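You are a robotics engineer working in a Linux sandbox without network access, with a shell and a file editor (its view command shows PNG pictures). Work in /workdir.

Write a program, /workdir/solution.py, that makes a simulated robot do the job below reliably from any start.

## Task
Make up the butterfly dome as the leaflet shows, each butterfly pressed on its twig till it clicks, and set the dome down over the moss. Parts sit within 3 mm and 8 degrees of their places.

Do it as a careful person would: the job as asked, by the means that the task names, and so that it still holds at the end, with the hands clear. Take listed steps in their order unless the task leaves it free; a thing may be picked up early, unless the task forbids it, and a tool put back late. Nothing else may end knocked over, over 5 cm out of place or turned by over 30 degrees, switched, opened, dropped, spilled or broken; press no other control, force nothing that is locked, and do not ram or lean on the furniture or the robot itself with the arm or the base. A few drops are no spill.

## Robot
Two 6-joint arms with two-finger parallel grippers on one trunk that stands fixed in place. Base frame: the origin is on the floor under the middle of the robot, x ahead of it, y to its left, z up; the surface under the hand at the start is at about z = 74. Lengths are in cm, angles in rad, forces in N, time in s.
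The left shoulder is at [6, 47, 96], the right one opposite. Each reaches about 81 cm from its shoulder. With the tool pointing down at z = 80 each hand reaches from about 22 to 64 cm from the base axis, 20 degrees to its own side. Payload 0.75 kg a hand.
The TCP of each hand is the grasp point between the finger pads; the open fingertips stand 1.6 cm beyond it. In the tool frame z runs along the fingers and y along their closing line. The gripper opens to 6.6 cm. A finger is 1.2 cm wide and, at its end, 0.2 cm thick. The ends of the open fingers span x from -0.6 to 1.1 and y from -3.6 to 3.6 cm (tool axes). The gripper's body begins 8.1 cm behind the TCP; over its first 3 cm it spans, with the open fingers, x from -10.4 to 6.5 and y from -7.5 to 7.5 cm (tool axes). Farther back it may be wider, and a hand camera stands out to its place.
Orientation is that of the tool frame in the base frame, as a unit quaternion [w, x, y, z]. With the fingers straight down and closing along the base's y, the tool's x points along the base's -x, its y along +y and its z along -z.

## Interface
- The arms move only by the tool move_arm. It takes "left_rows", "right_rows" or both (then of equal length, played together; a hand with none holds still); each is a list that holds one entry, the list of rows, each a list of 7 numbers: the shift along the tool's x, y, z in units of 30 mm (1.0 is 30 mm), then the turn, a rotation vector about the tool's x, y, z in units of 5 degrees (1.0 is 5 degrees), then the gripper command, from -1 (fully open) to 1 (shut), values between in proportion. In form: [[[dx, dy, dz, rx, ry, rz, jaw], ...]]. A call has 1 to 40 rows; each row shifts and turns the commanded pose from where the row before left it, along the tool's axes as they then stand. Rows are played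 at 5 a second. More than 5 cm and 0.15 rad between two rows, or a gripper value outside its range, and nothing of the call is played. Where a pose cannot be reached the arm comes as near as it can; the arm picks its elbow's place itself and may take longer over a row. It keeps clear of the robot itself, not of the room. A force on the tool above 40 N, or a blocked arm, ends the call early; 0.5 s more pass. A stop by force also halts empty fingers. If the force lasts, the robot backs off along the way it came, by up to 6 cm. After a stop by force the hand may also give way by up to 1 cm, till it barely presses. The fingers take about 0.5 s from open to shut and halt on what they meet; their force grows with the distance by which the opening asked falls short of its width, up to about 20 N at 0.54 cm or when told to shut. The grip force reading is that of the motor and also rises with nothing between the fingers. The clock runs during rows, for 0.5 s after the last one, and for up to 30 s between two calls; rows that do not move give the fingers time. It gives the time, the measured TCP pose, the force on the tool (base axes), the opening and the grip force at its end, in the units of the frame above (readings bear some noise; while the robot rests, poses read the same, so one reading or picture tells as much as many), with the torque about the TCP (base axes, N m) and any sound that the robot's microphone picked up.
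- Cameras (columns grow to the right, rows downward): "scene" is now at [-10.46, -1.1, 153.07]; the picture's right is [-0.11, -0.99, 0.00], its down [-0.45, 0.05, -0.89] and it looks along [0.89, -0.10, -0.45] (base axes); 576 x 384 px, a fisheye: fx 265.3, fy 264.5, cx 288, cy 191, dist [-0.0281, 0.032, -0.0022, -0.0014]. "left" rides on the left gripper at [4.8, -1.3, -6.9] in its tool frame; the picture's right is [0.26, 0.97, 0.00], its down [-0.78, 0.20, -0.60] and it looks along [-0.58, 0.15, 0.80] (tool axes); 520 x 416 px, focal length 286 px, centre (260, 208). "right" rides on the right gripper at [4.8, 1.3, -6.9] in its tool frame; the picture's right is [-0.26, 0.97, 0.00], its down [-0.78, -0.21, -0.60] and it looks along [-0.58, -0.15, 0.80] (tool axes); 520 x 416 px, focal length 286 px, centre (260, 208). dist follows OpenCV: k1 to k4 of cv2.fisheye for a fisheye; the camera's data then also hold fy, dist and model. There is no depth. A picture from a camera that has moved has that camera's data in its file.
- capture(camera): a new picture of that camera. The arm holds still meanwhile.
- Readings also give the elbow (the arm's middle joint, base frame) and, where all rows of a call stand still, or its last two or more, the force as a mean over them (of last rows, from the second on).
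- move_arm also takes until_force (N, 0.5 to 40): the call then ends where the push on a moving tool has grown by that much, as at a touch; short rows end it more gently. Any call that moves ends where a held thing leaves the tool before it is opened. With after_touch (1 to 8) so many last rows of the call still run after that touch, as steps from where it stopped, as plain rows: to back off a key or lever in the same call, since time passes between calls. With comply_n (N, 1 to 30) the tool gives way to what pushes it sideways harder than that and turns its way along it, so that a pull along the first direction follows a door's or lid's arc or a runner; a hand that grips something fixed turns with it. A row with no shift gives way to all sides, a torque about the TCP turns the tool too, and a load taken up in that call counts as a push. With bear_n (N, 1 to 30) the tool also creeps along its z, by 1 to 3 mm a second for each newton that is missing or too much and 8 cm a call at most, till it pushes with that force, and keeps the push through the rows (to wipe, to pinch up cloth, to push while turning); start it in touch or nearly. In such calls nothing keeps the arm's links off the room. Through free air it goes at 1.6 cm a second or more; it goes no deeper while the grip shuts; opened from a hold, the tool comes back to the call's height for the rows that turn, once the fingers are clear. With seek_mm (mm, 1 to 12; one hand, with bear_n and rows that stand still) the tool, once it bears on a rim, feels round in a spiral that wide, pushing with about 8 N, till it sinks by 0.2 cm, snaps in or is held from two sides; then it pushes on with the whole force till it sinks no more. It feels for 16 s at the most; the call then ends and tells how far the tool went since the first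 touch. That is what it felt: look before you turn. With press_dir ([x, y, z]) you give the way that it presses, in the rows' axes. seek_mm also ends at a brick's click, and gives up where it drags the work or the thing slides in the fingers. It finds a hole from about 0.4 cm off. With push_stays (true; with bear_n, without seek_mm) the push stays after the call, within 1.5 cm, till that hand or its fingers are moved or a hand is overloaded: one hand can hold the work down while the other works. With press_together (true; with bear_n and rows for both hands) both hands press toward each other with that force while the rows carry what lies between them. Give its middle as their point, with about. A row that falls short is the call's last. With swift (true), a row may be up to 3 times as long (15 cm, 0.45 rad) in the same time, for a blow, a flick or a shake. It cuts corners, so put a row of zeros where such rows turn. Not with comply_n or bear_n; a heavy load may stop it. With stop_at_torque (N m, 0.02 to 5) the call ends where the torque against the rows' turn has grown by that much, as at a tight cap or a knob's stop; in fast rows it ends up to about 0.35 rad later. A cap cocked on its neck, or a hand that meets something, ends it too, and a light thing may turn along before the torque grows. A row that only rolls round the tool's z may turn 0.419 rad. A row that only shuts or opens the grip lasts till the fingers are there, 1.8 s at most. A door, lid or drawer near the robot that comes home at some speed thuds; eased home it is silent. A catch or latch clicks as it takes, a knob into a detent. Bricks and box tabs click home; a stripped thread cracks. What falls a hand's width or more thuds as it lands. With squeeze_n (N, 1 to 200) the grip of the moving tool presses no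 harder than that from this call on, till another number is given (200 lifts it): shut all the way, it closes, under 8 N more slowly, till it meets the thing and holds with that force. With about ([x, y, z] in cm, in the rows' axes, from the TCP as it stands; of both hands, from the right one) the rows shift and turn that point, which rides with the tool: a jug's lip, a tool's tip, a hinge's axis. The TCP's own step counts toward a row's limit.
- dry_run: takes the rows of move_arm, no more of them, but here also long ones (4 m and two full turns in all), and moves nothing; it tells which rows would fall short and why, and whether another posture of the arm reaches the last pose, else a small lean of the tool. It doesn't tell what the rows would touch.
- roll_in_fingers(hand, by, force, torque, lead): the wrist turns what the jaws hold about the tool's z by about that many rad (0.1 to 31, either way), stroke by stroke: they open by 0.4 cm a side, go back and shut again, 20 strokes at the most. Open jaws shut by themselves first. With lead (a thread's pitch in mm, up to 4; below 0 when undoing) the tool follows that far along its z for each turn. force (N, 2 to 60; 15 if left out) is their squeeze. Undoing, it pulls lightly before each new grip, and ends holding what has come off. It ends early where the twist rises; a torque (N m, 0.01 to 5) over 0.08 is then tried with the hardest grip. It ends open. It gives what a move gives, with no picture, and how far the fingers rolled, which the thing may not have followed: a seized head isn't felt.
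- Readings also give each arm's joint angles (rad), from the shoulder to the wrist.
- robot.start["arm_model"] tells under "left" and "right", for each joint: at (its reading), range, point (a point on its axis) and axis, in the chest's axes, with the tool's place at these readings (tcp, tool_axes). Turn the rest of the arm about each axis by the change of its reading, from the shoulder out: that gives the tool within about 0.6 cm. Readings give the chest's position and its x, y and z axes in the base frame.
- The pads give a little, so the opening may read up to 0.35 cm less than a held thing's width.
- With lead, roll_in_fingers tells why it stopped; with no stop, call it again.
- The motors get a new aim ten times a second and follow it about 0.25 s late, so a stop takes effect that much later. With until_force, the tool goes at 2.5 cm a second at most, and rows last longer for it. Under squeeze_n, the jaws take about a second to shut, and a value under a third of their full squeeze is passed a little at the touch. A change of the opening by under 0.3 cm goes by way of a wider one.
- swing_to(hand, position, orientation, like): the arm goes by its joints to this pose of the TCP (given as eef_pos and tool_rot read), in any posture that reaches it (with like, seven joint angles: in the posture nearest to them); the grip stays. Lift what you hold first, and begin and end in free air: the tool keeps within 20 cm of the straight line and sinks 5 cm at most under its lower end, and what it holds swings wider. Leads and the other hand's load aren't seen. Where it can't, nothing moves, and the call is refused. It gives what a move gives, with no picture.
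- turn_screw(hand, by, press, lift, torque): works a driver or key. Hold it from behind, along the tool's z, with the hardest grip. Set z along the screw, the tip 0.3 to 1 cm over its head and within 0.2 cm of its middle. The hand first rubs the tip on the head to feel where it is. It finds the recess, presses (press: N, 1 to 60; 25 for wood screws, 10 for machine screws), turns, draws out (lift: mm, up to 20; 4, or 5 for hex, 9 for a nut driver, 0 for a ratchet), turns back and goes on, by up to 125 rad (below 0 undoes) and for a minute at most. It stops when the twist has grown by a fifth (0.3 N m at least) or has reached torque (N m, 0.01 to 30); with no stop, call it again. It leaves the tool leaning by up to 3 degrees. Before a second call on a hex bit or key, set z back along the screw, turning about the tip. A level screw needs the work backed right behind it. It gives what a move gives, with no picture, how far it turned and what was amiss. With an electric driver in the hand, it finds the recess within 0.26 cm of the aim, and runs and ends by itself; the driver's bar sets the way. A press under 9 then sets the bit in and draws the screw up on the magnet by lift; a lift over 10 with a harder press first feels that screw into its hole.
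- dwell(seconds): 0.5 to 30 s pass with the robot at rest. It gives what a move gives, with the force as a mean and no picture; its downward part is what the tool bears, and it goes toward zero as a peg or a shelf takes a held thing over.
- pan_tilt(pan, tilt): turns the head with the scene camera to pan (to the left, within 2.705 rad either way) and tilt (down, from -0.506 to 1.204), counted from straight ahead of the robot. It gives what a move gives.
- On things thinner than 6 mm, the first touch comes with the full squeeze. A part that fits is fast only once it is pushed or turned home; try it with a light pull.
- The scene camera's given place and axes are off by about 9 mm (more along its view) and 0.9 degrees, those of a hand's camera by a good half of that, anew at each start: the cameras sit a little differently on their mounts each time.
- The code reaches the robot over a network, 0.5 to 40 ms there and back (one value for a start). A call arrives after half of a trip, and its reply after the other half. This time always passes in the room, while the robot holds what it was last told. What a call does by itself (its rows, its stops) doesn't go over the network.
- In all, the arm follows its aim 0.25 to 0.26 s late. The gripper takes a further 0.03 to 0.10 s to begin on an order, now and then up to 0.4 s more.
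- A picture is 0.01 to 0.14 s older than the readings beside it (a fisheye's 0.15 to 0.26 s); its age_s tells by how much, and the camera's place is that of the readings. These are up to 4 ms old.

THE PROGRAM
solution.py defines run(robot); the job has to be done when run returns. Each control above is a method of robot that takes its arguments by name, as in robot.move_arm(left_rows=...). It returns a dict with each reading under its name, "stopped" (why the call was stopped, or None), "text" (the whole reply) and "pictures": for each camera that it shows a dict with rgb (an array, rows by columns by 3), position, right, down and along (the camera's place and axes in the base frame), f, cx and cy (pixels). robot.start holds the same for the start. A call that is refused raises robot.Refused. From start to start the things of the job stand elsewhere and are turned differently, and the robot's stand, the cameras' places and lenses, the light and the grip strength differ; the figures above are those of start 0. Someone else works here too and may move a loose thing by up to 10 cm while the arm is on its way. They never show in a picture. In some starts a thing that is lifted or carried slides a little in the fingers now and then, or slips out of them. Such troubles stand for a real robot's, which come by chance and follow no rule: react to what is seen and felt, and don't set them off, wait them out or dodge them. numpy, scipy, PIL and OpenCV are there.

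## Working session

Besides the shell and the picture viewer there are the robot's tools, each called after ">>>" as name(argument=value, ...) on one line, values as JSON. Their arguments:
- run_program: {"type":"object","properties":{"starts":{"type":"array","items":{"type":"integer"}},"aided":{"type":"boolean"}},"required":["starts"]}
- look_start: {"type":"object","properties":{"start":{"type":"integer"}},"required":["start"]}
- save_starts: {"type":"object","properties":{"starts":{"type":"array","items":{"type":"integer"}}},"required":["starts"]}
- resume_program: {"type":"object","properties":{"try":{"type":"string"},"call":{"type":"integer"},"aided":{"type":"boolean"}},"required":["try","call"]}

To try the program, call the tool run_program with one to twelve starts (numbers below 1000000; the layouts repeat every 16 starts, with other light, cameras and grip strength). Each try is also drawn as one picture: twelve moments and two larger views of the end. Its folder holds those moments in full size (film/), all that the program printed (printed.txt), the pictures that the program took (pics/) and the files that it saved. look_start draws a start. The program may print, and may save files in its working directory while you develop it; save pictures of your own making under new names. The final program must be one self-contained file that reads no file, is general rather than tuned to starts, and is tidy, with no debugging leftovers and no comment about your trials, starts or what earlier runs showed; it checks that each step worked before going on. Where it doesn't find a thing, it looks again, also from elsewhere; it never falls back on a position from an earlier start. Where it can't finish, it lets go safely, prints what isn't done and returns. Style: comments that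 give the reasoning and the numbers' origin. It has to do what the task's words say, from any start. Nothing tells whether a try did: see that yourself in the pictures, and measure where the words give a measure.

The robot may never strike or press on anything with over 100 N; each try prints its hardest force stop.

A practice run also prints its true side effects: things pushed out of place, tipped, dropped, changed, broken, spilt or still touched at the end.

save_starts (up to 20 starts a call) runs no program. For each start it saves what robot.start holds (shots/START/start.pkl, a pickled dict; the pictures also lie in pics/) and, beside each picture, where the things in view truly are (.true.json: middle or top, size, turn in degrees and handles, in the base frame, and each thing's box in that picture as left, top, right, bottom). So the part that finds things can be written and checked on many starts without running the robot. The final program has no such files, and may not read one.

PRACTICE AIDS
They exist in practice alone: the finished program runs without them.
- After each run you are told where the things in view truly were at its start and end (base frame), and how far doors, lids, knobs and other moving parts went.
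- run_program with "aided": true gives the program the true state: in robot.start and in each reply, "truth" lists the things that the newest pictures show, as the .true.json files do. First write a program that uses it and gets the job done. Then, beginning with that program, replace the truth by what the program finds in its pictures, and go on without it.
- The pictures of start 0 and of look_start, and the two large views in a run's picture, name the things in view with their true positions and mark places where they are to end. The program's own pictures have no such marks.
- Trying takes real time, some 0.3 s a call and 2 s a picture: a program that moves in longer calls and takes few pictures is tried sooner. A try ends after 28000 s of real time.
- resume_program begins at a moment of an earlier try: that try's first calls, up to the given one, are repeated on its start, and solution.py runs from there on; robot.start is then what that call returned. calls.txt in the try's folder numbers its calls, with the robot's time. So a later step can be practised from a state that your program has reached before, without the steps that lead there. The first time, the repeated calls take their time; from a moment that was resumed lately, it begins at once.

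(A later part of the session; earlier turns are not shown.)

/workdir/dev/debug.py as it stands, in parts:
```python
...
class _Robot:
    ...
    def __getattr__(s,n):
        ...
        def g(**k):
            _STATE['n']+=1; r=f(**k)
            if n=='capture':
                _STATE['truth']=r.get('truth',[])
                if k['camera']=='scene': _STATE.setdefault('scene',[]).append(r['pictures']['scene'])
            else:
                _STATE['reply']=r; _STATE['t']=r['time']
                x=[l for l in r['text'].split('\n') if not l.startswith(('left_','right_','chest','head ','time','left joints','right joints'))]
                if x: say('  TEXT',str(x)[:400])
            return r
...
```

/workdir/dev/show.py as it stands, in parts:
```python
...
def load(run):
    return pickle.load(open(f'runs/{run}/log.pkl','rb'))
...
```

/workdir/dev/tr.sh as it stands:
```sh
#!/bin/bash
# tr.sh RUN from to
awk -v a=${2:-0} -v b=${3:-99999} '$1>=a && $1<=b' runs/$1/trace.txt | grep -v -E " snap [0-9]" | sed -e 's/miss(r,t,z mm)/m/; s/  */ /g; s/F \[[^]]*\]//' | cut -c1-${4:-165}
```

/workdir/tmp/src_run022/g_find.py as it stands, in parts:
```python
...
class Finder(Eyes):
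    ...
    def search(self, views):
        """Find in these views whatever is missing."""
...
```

```bash
cd /workdir; dev/tr.sh 022_start47 495 512 260 | tail -8; echo; dev/tr.sh 022_start47 575 604 300 | grep -v " fit " | tail -22; echo; dev/tr.sh 022_start47 725 761 200 | grep -v " fit [0-9]* base"; grep " cal " runs/022_start47/trace.txt | tail -3 | cut -c1-200
```

```text
504 fit 76 long twig [0.73] [191] [49.32 15.18 75.18] lean 0.7 yaw 11 moved [ 0.34 0.33 -0.04] | truth err [ 0.37 0.71 -0.02] tilt 0 yaw 0.0
506 glide r to [48. 12.77 82.67] m [ 0.8 -0.5 -0.4]  w 2.28 call 238
507 glide r to [48.59 13.82 81.78] m [-0.1 -1.7 -0.5]  w 2.28 call 239
509 glide r to [49.06 14.66 81.06] m [-0.2 -1.1 0.1]  w 2.28 call 240
510 TEXT ['right hand out of reach, approached as far as the arm can: row 3 (row 3: joint 2 at its end (1 is at the shoulder); short by 0.4 cm and 0.0 rad)']
510 FAILED the right arm was stopped: it fell short
510 RELEASE call 241
512 glide r to [49.18 14.48 81.9 ] m [2.6 1. 6. ]  w 2.28 call 243

576 glide l to [49.57 14.37 78.22] m [-2. -0.2 -2.3]  w 0.9 call 269
576 BRING call 270
586 travel left [61.72 -4.05 87.24] tilt 61 head -54 miss [-0.05 0.13 -0.29] q [-0.68 1.11 0.7 -0.7 0.36 0.81] call 272
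586 INSERT call 272
586 POST_WATCHER call 272
592 travel right [ 52.75 -12.94 88.93] tilt 33 head 47 miss [-0.07 -0.09 0.03] q [ 0.59 0.53 1.5 0.25 0.56 -0.41] call 273
592 WATCH offset [-0.32 0.28 3.46] lean 3.2
594 glide l to [62.09 -4.28 79.59] m [-0.7 1. -1.6]  w 0.89 call 277
596 glide l to [62.09 -4.28 78.99] m [-1.3 -0.6 0.4]  w 0.89 call 278
597 glide l to [62.09 -4.28 78.39] m [ 0.2 -1.6 2.8]  w 0.89 call 279
597 WATCH offset [-0.1 -0.11 2.42] lean 0.9
599 glide l to [62.04 -4.24 78.19] m [-0.6 -0.9 -0.7]  w 0.89 call 282
600 glide l to [62.04 -4.24 78.13] m [-1.6 -0.4 -1.2]  w 0.89 call 283
601 glide l to [62.04 -4.24 78.07] m [-3.6 0.3 -5. ]  w 0.89 call 284
602 TEXT ['left hand out of reach, approached as far as the arm can: row 1 (row 1: joint 2 at its end (1 is at the shoulder); short by 1.0 cm and 0.017 rad)']
602 FAILED the left arm was stopped: it fell short
602 LIFT call 285
603 glide l to [61.78 -3.99 78.17] m [ 3.1 2.6 12.1]  w 0.89 call 286
604 glide l to [61.78 -3.99 79.07] m [-1.4 2.5 4. ]  w 0.89 call 287

726 glide l to [61.16 17. 84.16] m [-1. 1.6 -2. ]  w 2.27 call 346
727 glide l to [61.13 15.8 83.25] m [-0.3 1. -1.6]  w 2.27 call 347
729 glide l to [61.12 14.85 82.53] m [-1.1 -0.5 0.5]  w 2.27 call 348
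730 glide l to [61.1 14.21 82.05] m [ 0. -0. -0.3]  w 2.27 call 349
732 jaw 0 -> 0.92 3.7 call 350
734 jaw 0 -> 0.84 21.0 call 351
734 LIFT call 351
735 glide l to [61.05 14.35 75.85] m [ 0. -0.6 -2.7]  w 0.84 call 352
736 glide l to [61.05 14.35 76.75] m [-1.8 0.2 -6.6]  w 0.84 call 353
739 glide l to [61.05 14.35 78.25] m [ 0.8 -0.1 2.9]  w 0.83 call 354
739 fit 99 long twig [0.9] [173] [61.25 14.71 78.62] lean 3.9 yaw -10 moved [0.15 0.37 0.01] | truth err [-0.01 -0.19 0.11] tilt 4 yaw 10.0
739 BRING call 355
747 travel left [61.81 -4.24 87.26] tilt 56 head -50 miss [-0.03 -0.08 0.42] q [-0.71 1.14 0.6 -0.28 0.44 0.37] call 356
747 INSERT call 356
747 POST_WATCHER call 356
754 travel right [ 54.41 -14.45 88.93] tilt 33 head 57 miss [0.09 0.01 0.08] q [ 0.51 0.57 1.43 0.43 0.67 -0.77] call 357
754 fit 103 long twig [0.89 0.59] [180 91] [62.08 -4.41 79.99] lean 6.3 yaw 27 moved [ 0.12 -0.06 0.01] | truth err [0.06 0.18 0.16] tilt 8 yaw 51.0
754 WATCH offset [ 0.08 -0.14 3.7 ] lean 6.3
754 FAILED the left arm doesn't reach that far
754 LIFT call 360
756 glide l to [62.08 -4.41 80.59] m [-1.8 1.5 -6.3]  w 0.83 call 361
758 glide l to [62.08 -4.41 81.49] m [-4.3 -1.2 -7.8]  w 0.83 call 362
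760 glide l to [62.08 -4.41 82.99] m [-2.4 0.9 -5.9]  w 0.83 call 363
760 fit 104 long twig [0.94] [175] [61.97 -4.23 82.4 ] lean 2.9 yaw 28 moved [ 0.04 -0.07 -0.07] | truth err [0.27 0. 0.09] tilt 7 yaw 51.0
760 BRING call 364
760 FAILED the long twig can't be put there as it is held
134   cal ['base', 'fingers'] [-0.23  0.13  0.    1.83 -0.27 -0.5  -0.02 -0.32 -0.17] [-0.35  0.31  0.22  0.04 -0.07  0.19] [59.36 -1.15 77.49] lean 0.0 yaw 0 0.4s
151   cal ['base', 'fingers'] [-0.1   0.02  0.59  0.49 -1.03  1.42 -0.4   0.17  0.22] [ 0.71 -0.28 -1.05 -0.07  0.12  0.32] [59.44 -1.25 77.49] lean 0.0 yaw 0 0.5s
156   cal ['base', 'fingers'] [-0.11  0.    0.61  0.51 -1.05  1.43 -0.42  0.16  0.22] [ 0.72 -0.27 -1.04 -0.07  0.12  0.31] [59.45 -1.26 77.49] lean 0.0 yaw 0 0.4s
```

```bash
cd /workdir; dev/tr.sh 022_start47 1905 1960 200 | grep -v " fit " | head -24; echo; grep -n -E "FAILED|TEXT" runs/022_start13/trace.txt | grep -v "snap" | cut -c1-260 | head -30; python3 - <<'EOF'
import pickle
s=pickle.load(open('shots/0/start.pkl','rb'))
for j in s['arm_model']['left']['joints'] if 'joints' in s['arm_model']['left'] else [s['arm_model']['left']]: print(j)
EOF
```

```text
1905 nudge [-0.06 0.03 -0.25] foot [62.48 1.71 86.18]  w 3.83 call 1133
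1906 nudge [-0.07 0.03 -0.25] foot [62.5 1.7 86.18]  w 3.83 call 1134
1909 glide l to [62.46 1.73 87.83] m [-0.4 0.3 -1.7]  w 3.83 call 1136
1909 FAILED the blue butterfly won't go home
1909 LIFT call 1136
1910 glide l to [62.45 1.77 88.26] m [-0.2 0.3 -0.1]  w 3.83 call 1137
1912 glide l to [62.45 1.77 89.16] m [-0.8 -0. -5.1]  w 3.83 call 1138
1914 glide l to [62.45 1.77 90.66] m [-0.1 0.5 0.5]  w 3.83 call 1139
1914 BRING call 1140
1923 travel right [ 33.56 -35.5 111.88] tilt -3 head 23 miss [-0.04 -0.08 -0.31] q [ 0.4 -0.15 1.55 0. 1.8 0. ] call 1142
1923 FAILED the robot refused move_arm: row 2 steps farther than a row can; nothing moved
1925 travel right [ 33.56 -35.5 111.88] tilt -3 head 23 miss [-0.08 -0.02 0.12] q [ 0.4 -0.15 1.55 0. 1.8 0. ] call 1145
1925 LIFT call 1145
1926 glide l to [62.38 1.79 91.97] m [1.4 0.6 6. ]  w 3.83 call 1146
1928 glide l to [62.38 1.79 92.87] m [1.2 1.2 8.8]  w 3.83 call 1147
1929 glide l to [62.38 1.79 94.37] m [ 0.5 -0.2 14.6]  w 3.83 call 1148
1929 BRING call 1148
1940 travel left [46.23 5.73 80.04] tilt 43 head 8 miss [ 0.12 -0.09 0.14] q [-1.02 0.84 1.35 0.96 0.87 -1.77] call 1151
1940 SET_DOWN call 1151
1941 glide l to [46.34 5.53 77.29] m [-0.7 0.1 -0.2]  w 3.83 call 1152
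1942 glide l to [46.34 5.53 76.49] m [-1.1 -0.1 -0.8]  w 3.83 call 1153
1944 glide l to [46.34 5.53 75.89] m [-0.1 0.1 -0.5]  w 3.83 call 1154
1944 glide l to [46.34 5.53 75.59] m [1.4 0. 0.5]  w 3.83 call 1155
1944 PRESS call 1155

408:554   TEXT ['stops so far: 1, the hardest at 41 N', 'stopped in row 3 (right hand): the force on the tool passed its limit at 41 N (the readings are from after the stop); the commanded pose is now the measured one']
409:554 FAILED the right arm was stopped: stopped in row 3 (right hand): the force on the tool passed its limit at 41 N (the readings are from after the stop); the commanded pose is now the measured one
412:557   TEXT ['stops so far: 1, the hardest at 41 N']
428:560   TEXT ['stops so far: 1, the hardest at 41 N']
431:561   TEXT ['stops so far: 1, the hardest at 41 N']
433:562   TEXT ['stops so far: 1, the hardest at 41 N']
435:563   TEXT ['stops so far: 1, the hardest at 41 N']
437:564   TEXT ['stops so far: 1, the hardest at 41 N']
451:566   TEXT ['stops so far: 1, the hardest at 41 N']
452:569   TEXT ['stops so far: 1, the hardest at 41 N']
466:571   TEXT ['stops so far: 1, the hardest at 41 N']
468:572   TEXT ['stops so far: 1, the hardest at 41 N']
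470:574   TEXT ['stops so far: 1, the hardest at 41 N']
472:576   TEXT ['stops so far: 1, the hardest at 41 N']
474:578   TEXT ['stops so far: 1, the hardest at 41 N']
488:580   TEXT ['stops so far: 1, the hardest at 41 N']
490:581   TEXT ['stops so far: 1, the hardest at 41 N']
493:582   TEXT ['stops so far: 1, the hardest at 41 N']
495:583   TEXT ['stops so far: 1, the hardest at 41 N']
497:584   TEXT ['stops so far: 1, the hardest at 41 N']
499:586   TEXT ['stops so far: 1, the hardest at 41 N']
501:587   TEXT ['stops so far: 1, the hardest at 41 N']
503:588   TEXT ['stops so far: 1, the hardest at 41 N']
505:589   TEXT ['stops so far: 1, the hardest at 41 N']
507:590   TEXT ['stops so far: 1, the hardest at 41 N']
509:591   TEXT ['stops so far: 1, the hardest at 41 N']
511:592   TEXT ['stops so far: 1, the hardest at 41 N']
513:594   TEXT ['stops so far: 1, the hardest at 41 N']
515:595   TEXT ['stops so far: 1, the hardest at 41 N']
517:596   TEXT ['stops so far: 2, the hardest at 41 N', 'stopped in row 3 (right hand): the force on the tool passed its limit at 41 N (the readings are from after the stop); the commanded pose is now the measured one']
{'at': [0.5044, -0.04049, 0.0, 1.64794, 0.00175, 1.54933, 0.503], 'range': [[-3.05433, 3.05433], [-1.81514, 1.22173], [0.0, 0.0], [0.03491, 3.10669], [-3.05433, 3.05433], [-1.8326, 2.19911], [-3.05433, 3.05433]], 'point': [[6.0, 47.0, -4.8], [6.0, 47.0, 0.0], [6.0, 47.0, 0.0], [10.15, 44.71, 30.22], [27.65, 35.05, 29.48], [36.39, 30.22, 29.11], [36.25, 30.28, 18.64]], 'axis': [[0.0, 0.0, -1.0], [0.4833, 0.8755, 0.0], [0.0, 0.0, 0.0], [0.4833, 0.8755, 0.0], [-0.8749, 0.4829, 0.0368], [0.4832, 0.8755, -0.0017], [0.0142, -0.0059, 0.9999]], 'slides': [False, False, False, False, False, False, False], 'tcp': [36.12, 30.34, 9.14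], 'tool_axes': [[-0.9999, 0.0006, 0.0134], [0.0006, 1.0, 0.0059], [-0.0134, 0.0059, -0.9999]]}
```

```bash
cd /workdir; sed -i "s/if not l.startswith(('left_'/if not l.startswith(('stops so','left_'/" dev/debug.py; grep -E "PLAN|FAILED|CHECK|FORGET" runs/022_start13/trace.txt | cut -c1-150 | head -40; dev/tr.sh 022_start13 440 560 175 | grep -v -E "stops so far: .,.*N'\]| fit [0-9]* base" | head -110
```

```text
172 PLAN crystal in the rear hole from [55.34 16.05 77.81] 0.75 left [55.33 16.03 79.1 ] tilt 25 head -120 crystal  0.1s
252 CHECK crystal in the rear hole True [ 0.    0.02 -0.07] lean 0.9 yaw 61
258 PLAN toadstool in the middle hole from [57.24 -8.21 78.57] 0.82 right [57.2  -8.22 78.93] tilt 30 head 5 toadstoo 0.4s
258 PLAN toadstool in the middle hole from [44.86 34.77 75.11] 0.14 left [44.8  34.65 75.83] tilt 5 head 67 stopover 6.8s
343 CHECK toadstool in the middle hole True [-0.01 -0.01 -0.08] lean 0.7 yaw 51
349 PLAN toadstool in the front hole from [44.86 34.77 75.11] 0.14 left [44.8  34.65 75.83] tilt 5 head 67 stopover 7.7s
417 CHECK stopover True [ 0.08  0.01 -0.12] lean 4.2 yaw 0
420 PLAN toadstool in the front hole from [31.45 -9.76 76.54] 0.72 right [31.45 -9.79 77.07] tilt -7 head -80 toadstoo 0.6s
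554 FAILED the right arm was stopped: stopped in row 3 (right hand): the force on the tool passed its limit at 41 N (the readings are from after the s
596 FAILED the right arm was stopped: stopped in row 3 (right hand): the force on the tool passed its limit at 41 N (the readings are from after the s
640 FORGET toadstool
666 PLAN toadstool in the front hole from [30.47 -8.09 76.18] 0.49 right [30.91 -8.09 76.84] tilt 24 head 0 toadstoo 0.5s
860 FAILED the toadstool won't go home
865 FAILED the toadstool can't be put there as it is held
903 FORGET toadstool
930 PLAN toadstool in the front hole from [30.62  4.13 76.11] 0.54 left [30.51  3.89 76.56] tilt -33 head -114 toadstoo 0.6s
1004 CHECK toadstool in the front hole True [ 0.04  0.05 -0.06] lean 0.2 yaw -35
1013 PLAN long twig in the rear right hole from [45.92 14.14 79.63] 1.02 left [45.95 14.11 81.51] tilt 25 head -43 long twi 1.0s
1013 PLAN long twig in the rear right hole from [33.89 14.21 79.44] 1.07 right [33.87 14.14 81.32] tilt 31 head 63 long twi 1.1s
1132 CHECK long twig in the rear right hole True [-0.   -0.02 -0.01] lean 0.9 yaw -18
1139 PLAN short twig in the front right hole from [39.9  14.19 77.7 ] 0.80 left [39.9  14.14 80.18] tilt 30 head 84 short tw 0.8s
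1139 PLAN short twig in the front right hole from [51.96 14.07 77.81] 0.78 left [51.99 14.1  80.29] tilt 30 head -122 short tw 0.7s
1220 CHECK short twig in the front right hole True [ 0.02 -0.03  0.02] lean 0.8 yaw -110
1230 PLAN long twig in the rear left hole from [45.92 14.14 79.63] 1.07 left [45.95 14.11 81.51] tilt 25 head -43 long twi 1.0s
1301 CHECK long twig in the rear left hole True [ 0.04 -0.01 -0.13] lean 0.6 yaw 9
1307 PLAN short twig in the front left hole from [51.96 14.07 77.81] 0.89 left [51.92 14.09 80.29] tilt 30 head -32 short tw 0.7s
1375 CHECK short twig in the front left hole True [ 0.09 -0.06 -0.13] lean 0.5 yaw -4
1381 PLAN yellow butterfly on the front left twig from [ 32.26 -16.82  77.38] 0.87 right [ 32.54 -16.94  78.11] tilt 15 head 32 yellow b 0.1s
1455 CHECK yellow butterfly on the front left twig True [-0.01  0.04  0.03] lean 2.1 yaw -0
1462 PLAN pink butterfly on the front right twig from [ 39.69 -25.25  77.46] 0.87 right [ 39.97 -25.36  78.18] tilt 15 head 32 pink but 0.1s
1544 CHECK pink butterfly on the front right twig True [0.01 0.01 0.03] lean 0.9 yaw -2
1550 PLAN blue butterfly on the rear left twig from [ 39.72 -16.77  77.49] 0.91 right [ 39.94 -16.93  78.22] tilt 20 head 32 blue but 0.1s
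1637 CHECK blue butterfly on the rear left twig True [-0.05  0.03  0.05] lean 0.2 yaw -0
1644 PLAN orange butterfly on the rear right twig from [ 32.18 -25.25  77.38] 0.81 right [ 32.51 -25.33  78.09] tilt 10 head 33 orange b 0.1s
1719 CHECK orange butterfly on the rear right twig True [0.02 0.07 0.03] lean 0.9 yaw -0
1725 PLAN dome over the moss from [ 54.22 -26.04  90.17] 1.03 right [ 54.18 -26.07  91.41] tilt 30 head 24 dome ove 0.1s
1825 CHECK dome over the moss True [-0.07 -0.02 -0.04] lean 0.4 yaw 20
440 glide r to [31.45 -9.91 79.73] m [-1.9 0.5 -0.8]  w 3.39 call 196
441 glide r to [31.43 -9.74 78.24] m [ 1.2 -0.6 -0.1]  w 3.39 call 197
442 glide r to [31.41 -9.61 77.05] m [ 2.4 -0.5 2.4]  w 3.39 call 198
444 glide r to [31.4 -9.52 76.26] m [0.1 2.2 1. ]  w 3.39 call 199
446 jaw 0 -> 2.4 5.0 call 200
448 jaw 0 -> 2.33 27.6 call 201
448 LIFT call 201
449 glide r to [30.91 -6.71 75.94] m [-1.7 0.5 -3.7]  w 2.33 call 202
451 glide r to [30.91 -6.71 76.84] m [ 1. -0.4 -0.4]  w 2.33 call 203
453 glide r to [30.91 -6.71 78.34] m [-1.2 -0.5 -2.5]  w 2.33 call 204
453 fit 51 toadstool [0.73] [212] [30.87 -6.89 78.08] lean 72.1 yaw -80 moved [ 0.05 -0.08 0.01] | truth err [-0.29 -0.39 -0.07] tilt 72 yaw 43.0
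453 BRING call 205
463 travel right [39.35 -2.19 83.19] tilt 66 head 55 miss [-0.17 -0.05 -0.27] q [ 0.92 0.62 1.98 -0.06 -0.61 0.02] call 207
463 INSERT call 207
463 POST_WATCHER call 207
470 travel left [34.59 4.97 86.58] tilt 33 head -55 miss [-0.1 0.07 0. ] q [-0.98 0.37 1.87 0.02 0.32 -0.03] call 208
470 fit 55 toadstool [0.7 0.76] [214 58] [39.57 -1.75 79.38] lean 1.0 yaw 55 moved [-0.03 0.04 -0.02] | truth err [-0.16 -0.36 0.02] tilt 1 yaw 157.0
470 WATCH offset [-0.23 -0.05 3.09] lean 1.0
472 glide r to [39.8 -1.7 78.99] m [0.4 0.2 1.2]  w 2.33 call 212
473 glide r to [39.8 -1.7 78.39] m [ 1.2 -2.8 1.5]  w 2.33 call 213
473 fit 59 toadstool [0.71 0.91] [212 53] [40.17 -1.75 78.57] lean 0.8 yaw 55 moved [ 0.01 -0. 0.01] | truth err [-0.16 -0.36 0.1 ] tilt 1 yaw 156.0
473 WATCH offset [ 0.37 -0.02 2.28] lean 0.8
475 glide r to [39.77 -1.77 78.19] m [-0.7 0.7 -1.6]  w 2.33 call 216
476 glide r to [39.77 -1.77 78.13] m [-0.7 1. -0.7]  w 2.33 call 217
477 PRESS call 218
478 nudge [ 0.02 0.01 -0.25] foot [39.66 -1.85 77.8 ]  w 2.33 call 219
479 nudge [ 0.04 0.03 -0.25] foot [39.65 -1.88 77.53]  w 2.33 call 220
480 nudge [ 0.04 0.04 -0.25] foot [39.7 -1.83 77.44]  w 2.33 call 221
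482 nudge [ 0.02 0.02 -0.25] foot [39.77 -1.76 77.09]  w 2.33 call 222
483 nudge [-0. -0. -0.25] foot [39.73 -1.76 76.9 ]  w 2.33 call 223
484 nudge [ 0.01 -0. -0.25] foot [39.72 -1.76 76.61]  w 2.33 call 224
485 nudge [ 0.02 -0.01 -0.25] foot [39.7 -1.78 76.35]  w 2.33 call 225
486 nudge [ 0.02 0. -0.25] foot [39.75 -1.75 76.24]  w 2.33 call 226
487 nudge [ 0.01 -0.01 -0.25] foot [39.8 -1.65 76.23]  w 2.33 call 227
488 nudge [-0.01 -0.04 -0.25] foot [39.85 -1.59 76.24]  w 2.33 call 228
490 nudge [-0.03 -0.06 -0.25] foot [39.9 -1.54 76.23]  w 2.33 call 229
491 nudge [-0.04 -0.08 -0.25] foot [39.96 -1.44 76.23]  w 2.33 call 230
492 nudge [-0.07 -0.12 -0.25] foot [40. -1.41 76.23]  w 2.33 call 231
492 fit 63 toadstool [0.62 0.59] [154 34] [40.04 -1.3 76.33] lean 0.9 yaw 55 moved [-0.05 0.07 0.07] | truth err [-0.09 -0.12 0.07] tilt 7 yaw 157.0
492 WATCH offset [0.23 0.32 0.04] lean 0.9
496 glide r to [39.92 -1.32 79.86] m [-1.4 0.2 -3.3]  w 2.33 call 235
496 fit 67 toadstool [0.7 0.83] [218 54] [39.78 -1.67 79.52] lean 3.9 yaw 55 moved [-0.1 -0.32 -0.05] | truth err [-0.13 -0.36 0.05] tilt 5 yaw 157.0
496 WATCH offset [0.07 0.16 3.22] lean 3.9
499 glide r to [39.71 -1.83 79.59] m [ 1.1 -0.7 1.8]  w 2.33 call 238
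500 glide r to [39.71 -1.83 78.99] m [-0.6 -0.2 0.4]  w 2.33 call 239
502 glide r to [39.71 -1.83 78.39] m [1.3 0.2 0.9]  w 2.33 call 240
502 fit 71 toadstool [0.68 0.8 ] [217 54] [39.9 -1.61 78.51] lean 0.5 yaw 55 moved [ 0.03 0.04 -0.01] | truth err [-0.11 -0.33 0.05] tilt 1 yaw 157.0
502 WATCH offset [0.13 0.28 2.22] lean 0.5
504 glide r to [39.75 -1.93 78.19] m [0.9 0.9 0.1]  w 2.33 call 243
505 glide r to [39.75 -1.93 78.13] m [-2.1 -0.2 -3.8]  w 2.33 call 244
507 glide r to [39.75 -1.93 78.07] m [ 0.8 -1.3 0.7]  w 2.33 call 246
509 glide r to [39.75 -1.93 78.01] m [0.5 0.8 0.3]  w 2.33 call 248
510 glide r to [39.75 -1.93 77.95] m [0.6 1. 1.1]  w 2.33 call 249
511 glide r to [39.75 -1.93 77.89] m [ 0.9 -0.4 1.9]  w 2.33 call 250
511 PRESS call 250
512 nudge [-0.03 -0.02 -0.25] foot [39.77 -1.97 77.8 ]  w 2.33 call 251
513 nudge [-0.01 0.01 -0.25] foot [39.73 -2.04 77.51]  w 2.33 call 252
514 nudge [ 0.01 0.04 -0.25] foot [39.74 -2.01 77.51]  w 2.33 call 253
516 nudge [ 0. 0.03 -0.25] foot [39.66 -1.93 77.2 ]  w 2.33 call 254
517 nudge [ 0.03 0. -0.25] foot [39.66 -1.93 76.9 ]  w 2.33 call 255
518 nudge [ 0.03 -0. -0.25] foot [39.65 -1.94 76.46]  w 2.33 call 256
519 nudge [ 0.04 0. -0.25] foot [39.66 -1.94 76.22]  w 2.33 call 257
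520 nudge [ 0.03 0. -0.25] foot [39.69 -1.91 76.22]  w 2.33 call 258
521 nudge [ 0.02 -0.01 -0.25] foot [39.73 -1.88 76.21]  w 2.33 call 259
522 nudge [ 0.01 -0.02 -0.25] foot [39.79 -1.76 76.22]  w 2.33 call 260
524 nudge [-0.01 -0.06 -0.25] foot [39.83 -1.7 76.22]  w 2.33 call 261
525 nudge [-0.03 -0.08 -0.25] foot [39.89 -1.67 76.22]  w 2.33 call 262
526 nudge [-0.05 -0.09 -0.25] foot [39.92 -1.63 76.21]  w 2.33 call 263
526 fit 75 toadstool [0.54 0.23] [151 43] [40.05 -1.29 76.51] lean 0.6 yaw 56 moved [0.06 0.25 0.27] | truth err [0.16 0.12 0.24] tilt 5 yaw 157.0
526 fit 76 toadstool [0.46 0.67] [154 36] [40.23 -1.14 76.39] lean 11.1 yaw 54 moved [0.38 0.61 0.91] | truth err [ 0.03 -0.02 0.08] tilt 5 yaw 157.0
526 fit 77 toadstool [0.49 0.53] [139 38] [40.74 -0.6 76.64] lean 25.8 yaw 55 moved [0.32 0.32 0.66] | truth err [0.18 0.14 0.16] tilt 5 yaw 157.0
526 fit 78 toadstool [0.42 0.61] [159 31] [38.97 -2.76 76.72] lean 29.5 yaw 56 moved [-0.55 -0.53 0.41] | truth err [-0.33 -0.49 0.18] tilt 5 yaw 157.0
526 fit 79 toadstool [0.5 0.58] [140 38] [40.73 -0.6 76.64] lean 26.0 yaw 53 moved [ 0.6 0.72 -0.35] | truth err [0.17 0.13 0.16] tilt 5 yaw 157.0
526 fit 80 toadstool [0.51 0.61] [140 38] [40.73 -0.62 76.63] lean 25.7 yaw 53 moved [1.16 1.55 0.14] | truth err [0.17 0.13 0.16] tilt 5 yaw 157.0
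526 fit 81 toadstool [0.49 0.63] [140 38] [40.74 -0.59 76.64] lean 26.5 yaw 53 moved [0.28 0.28 0.24] | truth err [0.17 0.13 0.16] tilt 5 yaw 157.0
526 fit 82 toadstool [0.5 0.58] [139 38] [40.73 -0.59 76.64] lean 26.1 yaw 53 moved [0.74 0.95 0.4 ] | truth err [0.17 0.14 0.16] tilt 5 yaw 157.0
526 WATCH offset [0.4 0.47 0.21] lean 0.6
531 glide r to [39.97 -1.31 80.05] m [-1.9 0.2 -3.2]  w 2.33 call 267
531 fit 86 toadstool [0.57 0.86] [219 56] [39.66 -1.9 79.54] lean 3.7 yaw 55 moved [-0.23 -0.52 -0.22] | truth err [-0.15 -0.39 0.07] tilt 5 yaw 157.0
531 WATCH offset [-0.06 0.22 3.24] lean 3.7
533 glide r to [39.73 -2.12 79.59] m [ 1.3 -1.6 1.2]  w 2.33 call 270
534 glide r to [39.73 -2.12 78.99] m [-0.5 1.2 0. ]  w 2.33 call 271
536 glide r to [39.73 -2.12 78.39] m [ 1.4 -0.7 2.2]  w 2.33 call 272
536 fit 90 toadstool [0.58 0.87] [210 54] [39.83 -1.97 78.61] lean 0.8 yaw 55 moved [-0.15 0.04 -0.05] | truth err [-0.25 -0.35 0.04] tilt 1 yaw 157.0
536 WATCH offset [0.18 0.03 2.31] lean 0.8
538 glide r to [39.48 -2.02 78.19] m [-0.4 -0.6 0.9]  w 2.33 call 275
538 PRESS call 275
539 nudge [-0.01 0.02 -0.25] foot [39.34 -2.15 77.83]  w 2.33 call 276
540 nudge [ 0.05 0.05 -0.25] foot [39.26 -2.19 77.5 ]  w 2.33 call 277
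541 nudge [ 0.08 0.06 -0.25] foot [39.36 -2.06 77.49]  w 2.33 call 278
542 nudge [ 0.04 0.01 -0.25] foot [39.55 -2.07 77.21]  w 2.33 call 279
543 nudge [-0.02 0.02 -0.25] foot [39.51 -2.09 76.84]  w 2.33 call 280
544 nudge [-0.01 0.02 -0.25] foot [39.51 -2.08 76.57]  w 2.33 call 281
546 nudge [-0.01 0.02 -0.25] foot [39.5 -2.09 76.44]  w 2.33 call 282
547 nudge [-0.01 0.02 -0.25] foot [39.5 -2.09 76.19]  w 2.33 call 283
548 nudge [-0.01 0.03 -0.25] foot [39.54 -2.04 76.19]  w 2.33 call 284
549 nudge [-0.02 0.01 -0.25] foot [39.59 -1.97 76.19]  w 2.33 call 285
550 nudge [-0.04 -0.02 -0.25] foot [39.63 -1.93 76.18]  w 2.33 call 286
551 nudge [-0.05 -0.03 -0.25] foot [39.65 -1.91 76.19]  w 2.33 call 287
552 nudge [-0.06 -0.04 -0.25] foot [39.69 -1.92 76.19]  w 2.33 call 288
554 TEXT ['stops so far: 1, the hardest at 41 N', 'stopped in row 3 (right hand): the force on the tool passed its limit at 41 N (the readings are from after the stop); the co
554 FAILED the right arm was stopped: stopped in row 3 (right hand): the force on the tool passed its limit at 41 N (the readings are from after the stop); the commanded pose 
554 INSERT call 289
554 POST_WATCHER call 289
557 travel left [33.45 3.7 86.59] tilt 33 head -46 miss [0.02 0.03 0.09] q [-1.06 0.39 1.84 0.4 0.38 -0.6 ] call 290
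557 fit 94 toadstool [0.31 0.82] [162 28] [39.96 -2. 76.33] lean 3.4 yaw 55 moved [ 0.19 -0.11 0.02] | truth err [-0.15 -0.46 0.06] tilt 1 yaw 157.0
557 fit 95 toadstool [0.27 0.86] [171 29] [39.85 -1.78 76.29] lean 6.3 yaw 55 moved [0.19 0.25 0.75] | truth err [-0.14 -0.42 0.01] tilt 1 yaw 157.0
557 fit 96 toadstool [0.26 0.72] [171 29] [39.88 -1.75 76.28] lean 6.7 yaw 55 moved [-0.33 -0.51 0.14] | truth err [-0.12 -0.4 -0. ] tilt 1 yaw 157.0
557 fit 97 toadstool [0.27 0.79] [166 28] [39.12 -3.18 76.62] lean 25.1 yaw 56 moved [-0.17 -0.62 0.2 ] | truth err [-0.4 -0.82 0.15] tilt 1 yaw 157.0
557 fit 98 toadstool [0.21 0.51] [121 35] [40.12 -0.92 76.96] lean 23.2 yaw 55 moved [ 0.25 0.82 -0.13] | truth err [-0.45 0.06 0.52] tilt 1 yaw 157.0
```

```bash
cd /workdir; n=$(grep -n FAILED runs/022_start22/trace.txt | head -1 | cut -d: -f1); sed -n "$((n-22)),$((n+26))p" runs/022_start22/trace.txt | grep -v " snap " | cut -c1-260; echo; echo crossings; for r in runs/02[12]_start*; do python3 - $r <<'EOF'
import sys,re
last={}; n=0; f=0
for l in open(sys.argv[1]+'/trace.txt'):
    m=re.search(r'travel (\w+) .* q \[(.*?)\]',l)
    if m:
        q=[float(x) for x in m[2].split()]
        if m[1] in last and last[m[1]][4]*q[4]<0: print(sys.argv[1][5:],l.split()[0],m[1],last[m[1]],q)
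        last[m[1]]=q
    if 'out of reach' in l: print('   ',sys.argv[1][5:],l[:200].strip())
EOF
done
```

```text
1034   fit 203 dome [0.71] [55] [ 51.95 -16.72  75.03] lean 0.1 yaw -0 moved [-0.03 -0.02 -0.  ] | truth err [ 0.16 -0.23 -0.02] tilt 0 yaw 0.0
1034 PLAN orange butterfly on the rear right twig from [ 32.62 -20.09  77.26] 0.83 right [ 32.61 -20.39  77.98] tilt 40 head 33 orange b 0.1s
1034 GRASP call 579
1040   travel left [ 33.34  35.25 111.7 ] tilt -3 head -23 miss [0.19 0.08 0.05] q [-0.4  -0.15  1.55  0.    1.8   0.  ] call 580
1050   travel right [ 29.64 -22.3   82.2 ] tilt 40 head 33 miss [-0.04  0.08 -0.04] q [ 0.95  0.14  2.6   0.76 -0.35 -0.43] call 582
1050   fit 204 orange butterfly [0.9] [146] [ 32.83 -20.1   76.07] lean 0.9 yaw -0 moved [ 0.19 -0.01  0.15] | truth err [ 0.21 -0.11 -0.06] tilt 0 yaw 0.0
1052     glide r to [ 31.04 -21.58  80.02] miss(r,t,z mm) [4.1 1.8 3.5] F [-3.6, -3.7, 4.5] w 5.12 call 584
1054     glide r to [ 31.86 -21.04  78.88] miss(r,t,z mm) [2.  1.5 2.2] F [-3.1, -2.7, 4.3] w 5.12 call 585
1055     glide r to [ 32.51 -20.61  77.98] miss(r,t,z mm) [0.3 1.2 2. ] F [-2.3, -2.7, 4.3] w 5.12 call 586
1056     glide r to [ 32.95 -20.32  77.37] miss(r,t,z mm) [ 0.8 -0.3  0.8] F [-2.7, -3.2, 5.1] w 5.12 call 587
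1059     jaw 0 -> 3.89 7.2 call 588
1060     jaw 0 -> 3.8 31.2 call 589
1060 LIFT call 589
1061     glide r to [ 32.83 -20.1   76.67] miss(r,t,z mm) [-0.4  0.2 -1.5] F [2.9, 3.3, -8.8] w 3.8 call 590
1063     glide r to [ 32.83 -20.1   77.57] miss(r,t,z mm) [-1.  -0.2 -2.7] F [2.8, 5.1, -6.8] w 3.8 call 591
1065     glide r to [ 32.83 -20.1   79.07] miss(r,t,z mm) [-2.   0.3 -0.9] F [3.2, 4.4, -7.6] w 3.8 call 592
1065   fit 205 orange butterfly [0.73] [218] [ 32.54 -20.33  79.13] lean 0.3 yaw -0 moved [-0.19 -0.13  0.16] | truth err [ 0.03 -0.23  0.1 ] tilt 0 yaw 0.0
1065 BRING call 593
1070   TEXT ["right hand out of reach, approached as far as the arm can: row 20 (row 20: the arm can't take that pose from this posture; short by 0.4 cm and 0.0 rad)"]
1070 FAILED the right arm was stopped: it fell short
1070 LIFT call 594
1070 FAILED the right arm doesn't reach that far
1070 LIFT call 594
1070 FAILED the right arm doesn't reach that far
1070 LIFT call 594
1070 FAILED the right arm doesn't reach that far
1070 LIFT call 594
1070 FAILED the right arm doesn't reach that far
1070 RELEASE call 594
1072   TEXT ['heard: thud']
1072     jaw 5.1 -> 5.12 0.0 call 596
1072 FAILED the right arm doesn't reach that far
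1072 RELEASE call 596
1073 FAILED the right arm doesn't reach that far
1073 RELEASE call 597
1075     glide r to [37.52 -7.28 89.08] miss(r,t,z mm) [4.2 1.7 4.1] F [5.0, 7.1, -4.7] w 5.12 call 599
1077     glide r to [36.89 -8.08 90.26] miss(r,t,z mm) [2.6 1.  4.7] F [4.7, 7.3, -3.5] w 5.12 call 600
1079     glide r to [35.41 -9.95 93.03] miss(r,t,z mm) [2.6 1.1 2.4] F [5.2, 6.4, -3.5] w 5.12 call 601
1079 FORGET orange butterfly
1087   travel right [ 33.64 -35.25 111.91] tilt -3 head 23 miss [ 0.17 -0.18  0.29] q [ 0.4  -0.15  1.55  0.    1.8   0.  ] call 603
1091   travel right [ 42.1  -23.48 111.03] tilt 12 head 43 miss [-0.19 -0.05 -0.04] q [ 0.56  0.11  1.29  0.04  1.54 -0.2 ] call 604
1091   fit 206 dome [0.75] [55] [ 52.02 -16.7   75.03] lean 0.1 yaw -0 moved [0.06 0.02 0.  ] | truth err [ 0.23 -0.2  -0.02] tilt 0 yaw 0.0
1095   travel right [ 31.35 -14.43  97.7 ] tilt 5 head 62 miss [ 0.19 -0.3  -0.01] q [ 0.9   0.15  1.67  0.02  1.24 -0.18] call 606
1099   travel right [ 38.65 -16.32  97.7 ] tilt 5 head 112 miss [-0.01 -0.06  0.08] q [ 0.72  0.3   1.46  0.08  1.36 -1.25] call 608

crossings
021_start0 1033 right [0.49, 0.25, 1.06, 0.04, 1.63, -0.2] [0.78, 0.24, 2.55, 0.36, -0.44, -0.17]
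021_start0 1057 right [0.78, 0.24, 2.55, 0.36, -0.44, -0.17] [0.84, 0.72, 1.22, -0.42, 0.46, 0.58]
021_start1 140 left [-0.4, -0.15, 1.55, 0.0, 1.8, 0.0] [-0.51, 0.48, 2.08, -1.03, -0.42, 0.67]
021_start1 163 left [-0.51, 0.48, 2.08, -1.03, -0.42, 0.67] [-0.65, 1.09, 0.74, -0.61, 0.63, 0.79]
021_start1 868 right [0.41, 0.34, 0.95, 0.04, 1.64, -0.19] [0.65, 0.45, 2.18, 0.19, -0.36, -0.13]
021_start1 892 right [0.65, 0.45, 2.18, 0.19, -0.36, -0.13] [0.82, 0.84, 1.03, -0.42, 0.46, 0.56]
021_start1 953 right [0.41, 0.34, 0.95, 0.04, 1.64, -0.19] [0.53, 0.23, 2.53, -0.07, -0.41, 0.04]
021_start1 976 right [0.53, 0.23, 2.53, -0.07, -0.41, 0.04] [0.72, 0.71, 1.23, -0.17, 0.42, 0.24]
021_start11 1326 left [-1.01, 1.05, 0.99, 1.33, 0.29, -1.45] [-0.55, 0.56, 2.16, 0.17, -0.64, -0.04]
021_start11 1363 left [-0.55, 0.56, 2.16, 0.17, -0.64, -0.04] [-0.58, 0.15, 1.58, -0.02, 1.32, 0.19]
021_start11 1388 left [-0.4, 0.33, 1.32, -0.08, 1.46, 1.25] [-0.64, 0.45, 2.3, -0.15, -0.57, 0.07]
021_start11 1415 left [-0.64, 0.45, 2.3, -0.15, -0.57, 0.07] [-0.99, 1.06, 0.91, 0.78, 0.32, -0.84]
021_start11 1713 left [-1.01, 1.07, 0.91, 0.98, 0.34, -1.06] [-0.64, 0.43, 2.44, 0.49, -0.74, -0.07]
021_start11 1746 left [-0.64, 0.43, 2.44, 0.49, -0.74, -0.07] [-0.78, -0.13, 1.93, -0.02, 1.26, 0.19]
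021_start11 2113 left [-1.01, 1.1, 0.78, 0.62, 0.53, 2.45] [-0.69, 0.51, 2.07, -0.79, -0.38, -2.5]
021_start11 2155 left [-0.69, 0.51, 2.07, -0.79, -0.38, -2.5] [-0.57, 0.16, 1.57, -0.02, 1.32, 0.19]
021_start11 2203 left [-0.49, 1.0, 0.77, -0.05, 1.52, -0.4] [-0.98, 1.04, 1.07, -1.07, -0.23, 0.95]
021_start11 2343 left [-0.98, 1.04, 1.07, -1.07, -0.23, 0.95] [-0.57, 0.85, 1.15, -0.0, 1.21, -0.65]
021_start11 2706 left [-1.02, 1.06, 0.94, 1.19, 0.34, -1.4] [-0.62, 0.46, 2.45, 0.47, -0.84, -0.15]
021_start11 2746 left [-0.62, 0.46, 2.45, 0.47, -0.84, -0.15] [-0.77, -0.12, 1.91, -0.02, 1.26, 0.19]
021_start11 2969 right [0.59, 0.36, 1.98, 0.33, 0.73, 1.73] [0.74, 0.52, 2.12, 0.02, -0.55, -0.05]
021_start11 3057 right [0.74, 0.51, 2.09, 0.02, -0.44, -0.1] [0.71, 0.56, 1.68, 0.04, 1.0, 0.24]
021_start11 3132 right [0.66, 0.67, 1.43, 0.11, 1.29, 0.17] [0.75, 0.49, 2.06, 0.08, -0.38, -0.09]
021_start11 3175 right [0.75, 0.49, 2.06, 0.08, -0.38, -0.09] [0.27, 0.08, 1.34, 0.04, 1.52, -0.2]
021_start13 412 right [0.9, 0.46, 1.77, 0.14, 0.82, 2.17] [0.91, 0.64, 1.99, -0.06, -0.68, 0.02]
    021_start13 486   TEXT ['right hand out of reach, approached as far as the arm can: row 34 (row 34: the arm would meet the other arm; short by 0.7 cm and 0.035 rad)']
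    021_start13 493   TEXT ['right hand out of reach, approached as far as the arm can: row 2 (row 2: the arm would meet the other arm; short by 2.1 cm and 0.035 rad)']
    021_start13 494   TEXT ['right hand out of reach, approached as far as the arm can: row 1 (row 1: the arm would meet the other arm; short by 1.5 cm and 0.017 rad)', 'the right wrist leant on something, up to 5 N'
    021_start13 496   TEXT ['right hand out of reach, approached as far as the arm can: row 1 (row 1: the arm would meet the other arm; short by 0.5 cm and 0.0 rad)']
    021_start13 497   TEXT ['right hand out of reach, approached as far as the arm can: row 1 (row 1: the arm would meet the other arm; short by 2.7 cm and 0.0 rad)']
    021_start13 500   TEXT ['right hand out of reach, approached as far as the arm can: row 1 (row 1: the arm would meet the other arm; short by 1.1 cm and 0.017 rad)']
    021_start13 501   TEXT ['right hand out of reach, approached as far as the arm can: row 3 (row 3: the arm would meet the other arm; short by 0.3 cm and 0.0 rad)', 'the right wrist leant on something, up to 6 N']
    021_start13 502   TEXT ['right hand out of reach, approached as far as the arm can: row 1 (row 1: the arm would meet the other arm; short by 1.6 cm and 0.0 rad)', 'the right wrist leant on something, up to 6 N']
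    021_start13 502   TEXT ['right hand out of reach, approached as far as the arm can: row 1 (row 1: the arm would meet the other arm; short by 1.2 cm and 0.017 rad)', 'the right wrist leant on something, up to 5 N'
    021_start13 503   TEXT ['right hand out of reach, approached as far as the arm can: row 1 (row 1: the arm would meet the other arm; short by 1.2 cm and 0.017 rad)']
    021_start13 504   TEXT ['right hand out of reach, approached as far as the arm can: row 3 (row 3: the arm would meet the other arm; short by 0.3 cm and 0.0 rad)']
    021_start13 505   TEXT ['right hand out of reach, approached as far as the arm can: row 1 (row 1: the arm would meet the other arm; short by 1.0 cm and 0.0 rad)']
    021_start13 506   TEXT ['right hand out of reach, approached as far as the arm can: row 1 (row 1: the arm would meet the other arm; short by 1.2 cm and 0.017 rad)', 'the right wrist leant on something, up to 5 N'
    021_start13 506   TEXT ['right hand out of reach, approached as far as the arm can: row 1 (row 1: the arm would meet the other arm; short by 1.1 cm and 0.017 rad)', 'the right wrist leant on something, up to 5 N'
    021_start13 508   TEXT ['right hand out of reach, approached as far as the arm can: row 3 (row 3: the arm would meet the other arm; short by 0.4 cm and 0.0 rad)']
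    021_start13 508   TEXT ['right hand out of reach, approached as far as the arm can: row 1 (row 1: the arm would meet the other arm; short by 1.1 cm and 0.0 rad)']
    021_start13 510   TEXT ['right hand out of reach, approached as far as the arm can: row 1 (row 1: the arm would meet the other arm; short by 2.1 cm and 0.035 rad)']
    021_start13 510   TEXT ['right hand out of reach, approached as far as the arm can: row 1 (row 1: the arm would meet the other arm; short by 1.6 cm and 0.035 rad)']
    021_start13 511   TEXT ['right hand out of reach, approached as far as the arm can: row 1 (row 1: the arm would meet the other arm; short by 1.7 cm and 0.035 rad)']
    021_start13 512   TEXT ['right hand out of reach, approached as far as the arm can: row 1 (row 1: the arm would meet the other arm; short by 1.7 cm and 0.035 rad)']
    021_start13 513   TEXT ['right hand out of reach, approached as far as the arm can: row 1 (row 1: the arm would meet the other arm; short by 1.8 cm and 0.035 rad)']
    021_start13 514   TEXT ['right hand out of reach, approached as far as the arm can: row 1 (row 1: the arm would meet the other arm; short by 1.7 cm and 0.035 rad)']
    021_start13 515   TEXT ['right hand out of reach, approached as far as the arm can: row 1 (row 1: the arm would meet the other arm; short by 1.7 cm and 0.035 rad)']
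    021_start13 516   TEXT ['right hand out of reach, approached as far as the arm can: row 1 (row 1: the arm would meet the other arm; short by 1.7 cm and 0.035 rad)']
021_start13 530 right [0.91, 0.64, 1.99, -0.06, -0.68, 0.02] [0.4, -0.15, 1.55, 0.0, 1.8, 0.0]
021_start14 468 right [0.8, 0.61, 1.48, 0.16, 1.01, 1.71] [0.86, 0.67, 1.78, -0.03, -0.39, 0.01]
021_start14 515 right [0.86, 0.67, 1.78, -0.03, -0.39, 0.01] [0.45, 0.21, 1.13, 0.04, 1.6, -0.19]
021_start14 1266 right [0.45, 0.21, 1.13, 0.04, 1.6, -0.19] [0.62, 0.14, 2.58, 0.08, -0.28, -0.05]
021_start14 1288 right [0.62, 0.14, 2.58, 0.08, -0.28, -0.05] [0.77, 0.64, 1.33, -0.2, 0.47, 0.31]
021_start15 641 right [0.37, 0.34, 1.02, 0.07, 1.46, -0.2] [0.94, 0.93, 1.37, -0.17, -0.47, 0.13]
021_start15 710 right [0.67, 0.88, 1.37, 0.15, -0.43, -0.13] [0.37, 0.34, 1.02, 0.07, 1.46, -0.2]
021_start15 989 right [0.37, 0.34, 1.02, 0.07, 1.46, -0.2] [0.67, 0.42, 2.23, 0.2, -0.39, -0.12]
021_start15 1014 right [0.67, 0.42, 2.23, 0.2, -0.39, -0.12] [0.82, 0.93, 0.97, -0.56, 0.44, 0.71]
021_start15 1293 right [0.37, 0.34, 1.02, 0.07, 1.46, -0.2] [0.43, 0.32, 2.35, -0.34, -0.33, 0.22]
021_start15 1316 right [0.43, 0.32, 2.35, -0.34, -0.33, 0.22] [0.67, 0.88, 0.91, -0.16, 0.58, 0.23]
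022_start13 463 right [0.92, 0.47, 1.74, 0.11, 0.85, 2.24] [0.92, 0.62, 1.98, -0.06, -0.61, 0.02]
022_start13 622 right [0.92, 0.62, 1.98, -0.06, -0.61, 0.02] [1.01, 0.58, 1.62, 0.0, 0.94, -2.13]
022_start13 965 left [-1.25, 1.1, 0.68, 0.4, 1.78, 0.73] [-1.11, 0.68, 1.77, -0.96, -0.53, 0.64]
022_start13 1027 left [-1.11, 0.68, 1.77, -0.96, -0.53, 0.64] [-0.4, -0.15, 1.55, 0.0, 1.8, 0.0]
022_start20 1004 right [0.49, 0.31, 1.01, 0.04, 1.62, -0.18] [0.8, 0.25, 2.53, 0.38, -0.45, -0.18]
022_start20 1028 right [0.8, 0.25, 2.53, 0.38, -0.45, -0.18] [0.86, 0.75, 1.17, -0.42, 0.47, 0.56]
022_start21 991 right [0.54, 0.32, 0.93, 0.04, 1.69, -0.18] [0.81, 0.24, 2.54, 0.37, -0.45, -0.18]
022_start21 1015 right [0.81, 0.24, 2.54, 0.37, -0.45, -0.18] [0.86, 0.73, 1.2, -0.43, 0.46, 0.6]
022_start22 1050 right [0.56, 0.11, 1.28, 0.04, 1.54, -0.2] [0.95, 0.14, 2.6, 0.76, -0.35, -0.43]
    022_start22 1070   TEXT ["right hand out of reach, approached as far as the arm can: row 20 (row 20: the arm can't take that pose from this posture; short by 0.4 cm and 0.0 rad)"]
022_start22 1087 right [0.95, 0.14, 2.6, 0.76, -0.35, -0.43] [0.4, -0.15, 1.55, 0.0, 1.8, 0.0]
022_start25 1071 right [0.59, 0.09, 1.26, 0.04, 1.58, -0.17] [0.95, 0.13, 2.59, 0.76, -0.34, -0.44]
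022_start25 1097 right [0.95, 0.13, 2.59, 0.76, -0.34, -0.44] [0.93, 0.65, 1.29, -0.41, 0.58, 0.6]
022_start47 414 left [-0.54, 0.75, 1.13, -0.49, 0.87, 0.96] [-0.63, 0.37, 2.36, 0.11, -0.5, -0.06]
022_start47 441 left [-0.63, 0.37, 2.36, 0.11, -0.5, -0.06] [-0.9, 0.94, 1.1, 1.01, 0.48, -1.35]
    022_start47 510   TEXT ['right hand out of reach, approached as far as the arm can: row 3 (row 3: joint 2 at its end (1 is at the shoulder); short by 0.4 cm and 0.0 rad)']
022_start47 561 left [-0.47, 0.43, 1.17, -0.08, 1.51, 1.22] [-0.64, 0.38, 2.23, 0.03, -0.48, -0.02]
022_start47 586 left [-0.64, 0.38, 2.23, 0.03, -0.48, -0.02] [-0.68, 1.11, 0.7, -0.7, 0.36, 0.81]
    022_start47 602   TEXT ['left hand out of reach, approached as far as the arm can: row 1 (row 1: joint 2 at its end (1 is at the shoulder); short by 1.0 cm and 0.017 rad)']
    022_start47 643   TEXT ['left hand out of reach, approached as far as the arm can: row 3 (row 3: joint 2 at its end (1 is at the shoulder); short by 0.3 cm and 0.0 rad)']
022_start47 1305 right [0.36, 0.32, 1.04, 0.07, 1.45, -0.21] [0.66, 0.41, 2.18, 0.26, -0.25, -0.2]
022_start47 1328 right [0.66, 0.41, 2.18, 0.26, -0.25, -0.2] [0.81, 0.97, 0.85, -0.32, 0.56, 0.44]
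022_start47 2715 right [0.4, -0.15, 1.55, 0.0, 1.8, 0.0] [0.43, 0.34, 2.38, -0.27, -0.42, 0.15]
022_start47 2738 right [0.43, 0.34, 2.38, -0.27, -0.42, 0.15] [0.69, 0.87, 0.94, -0.28, 0.53, 0.34]
```

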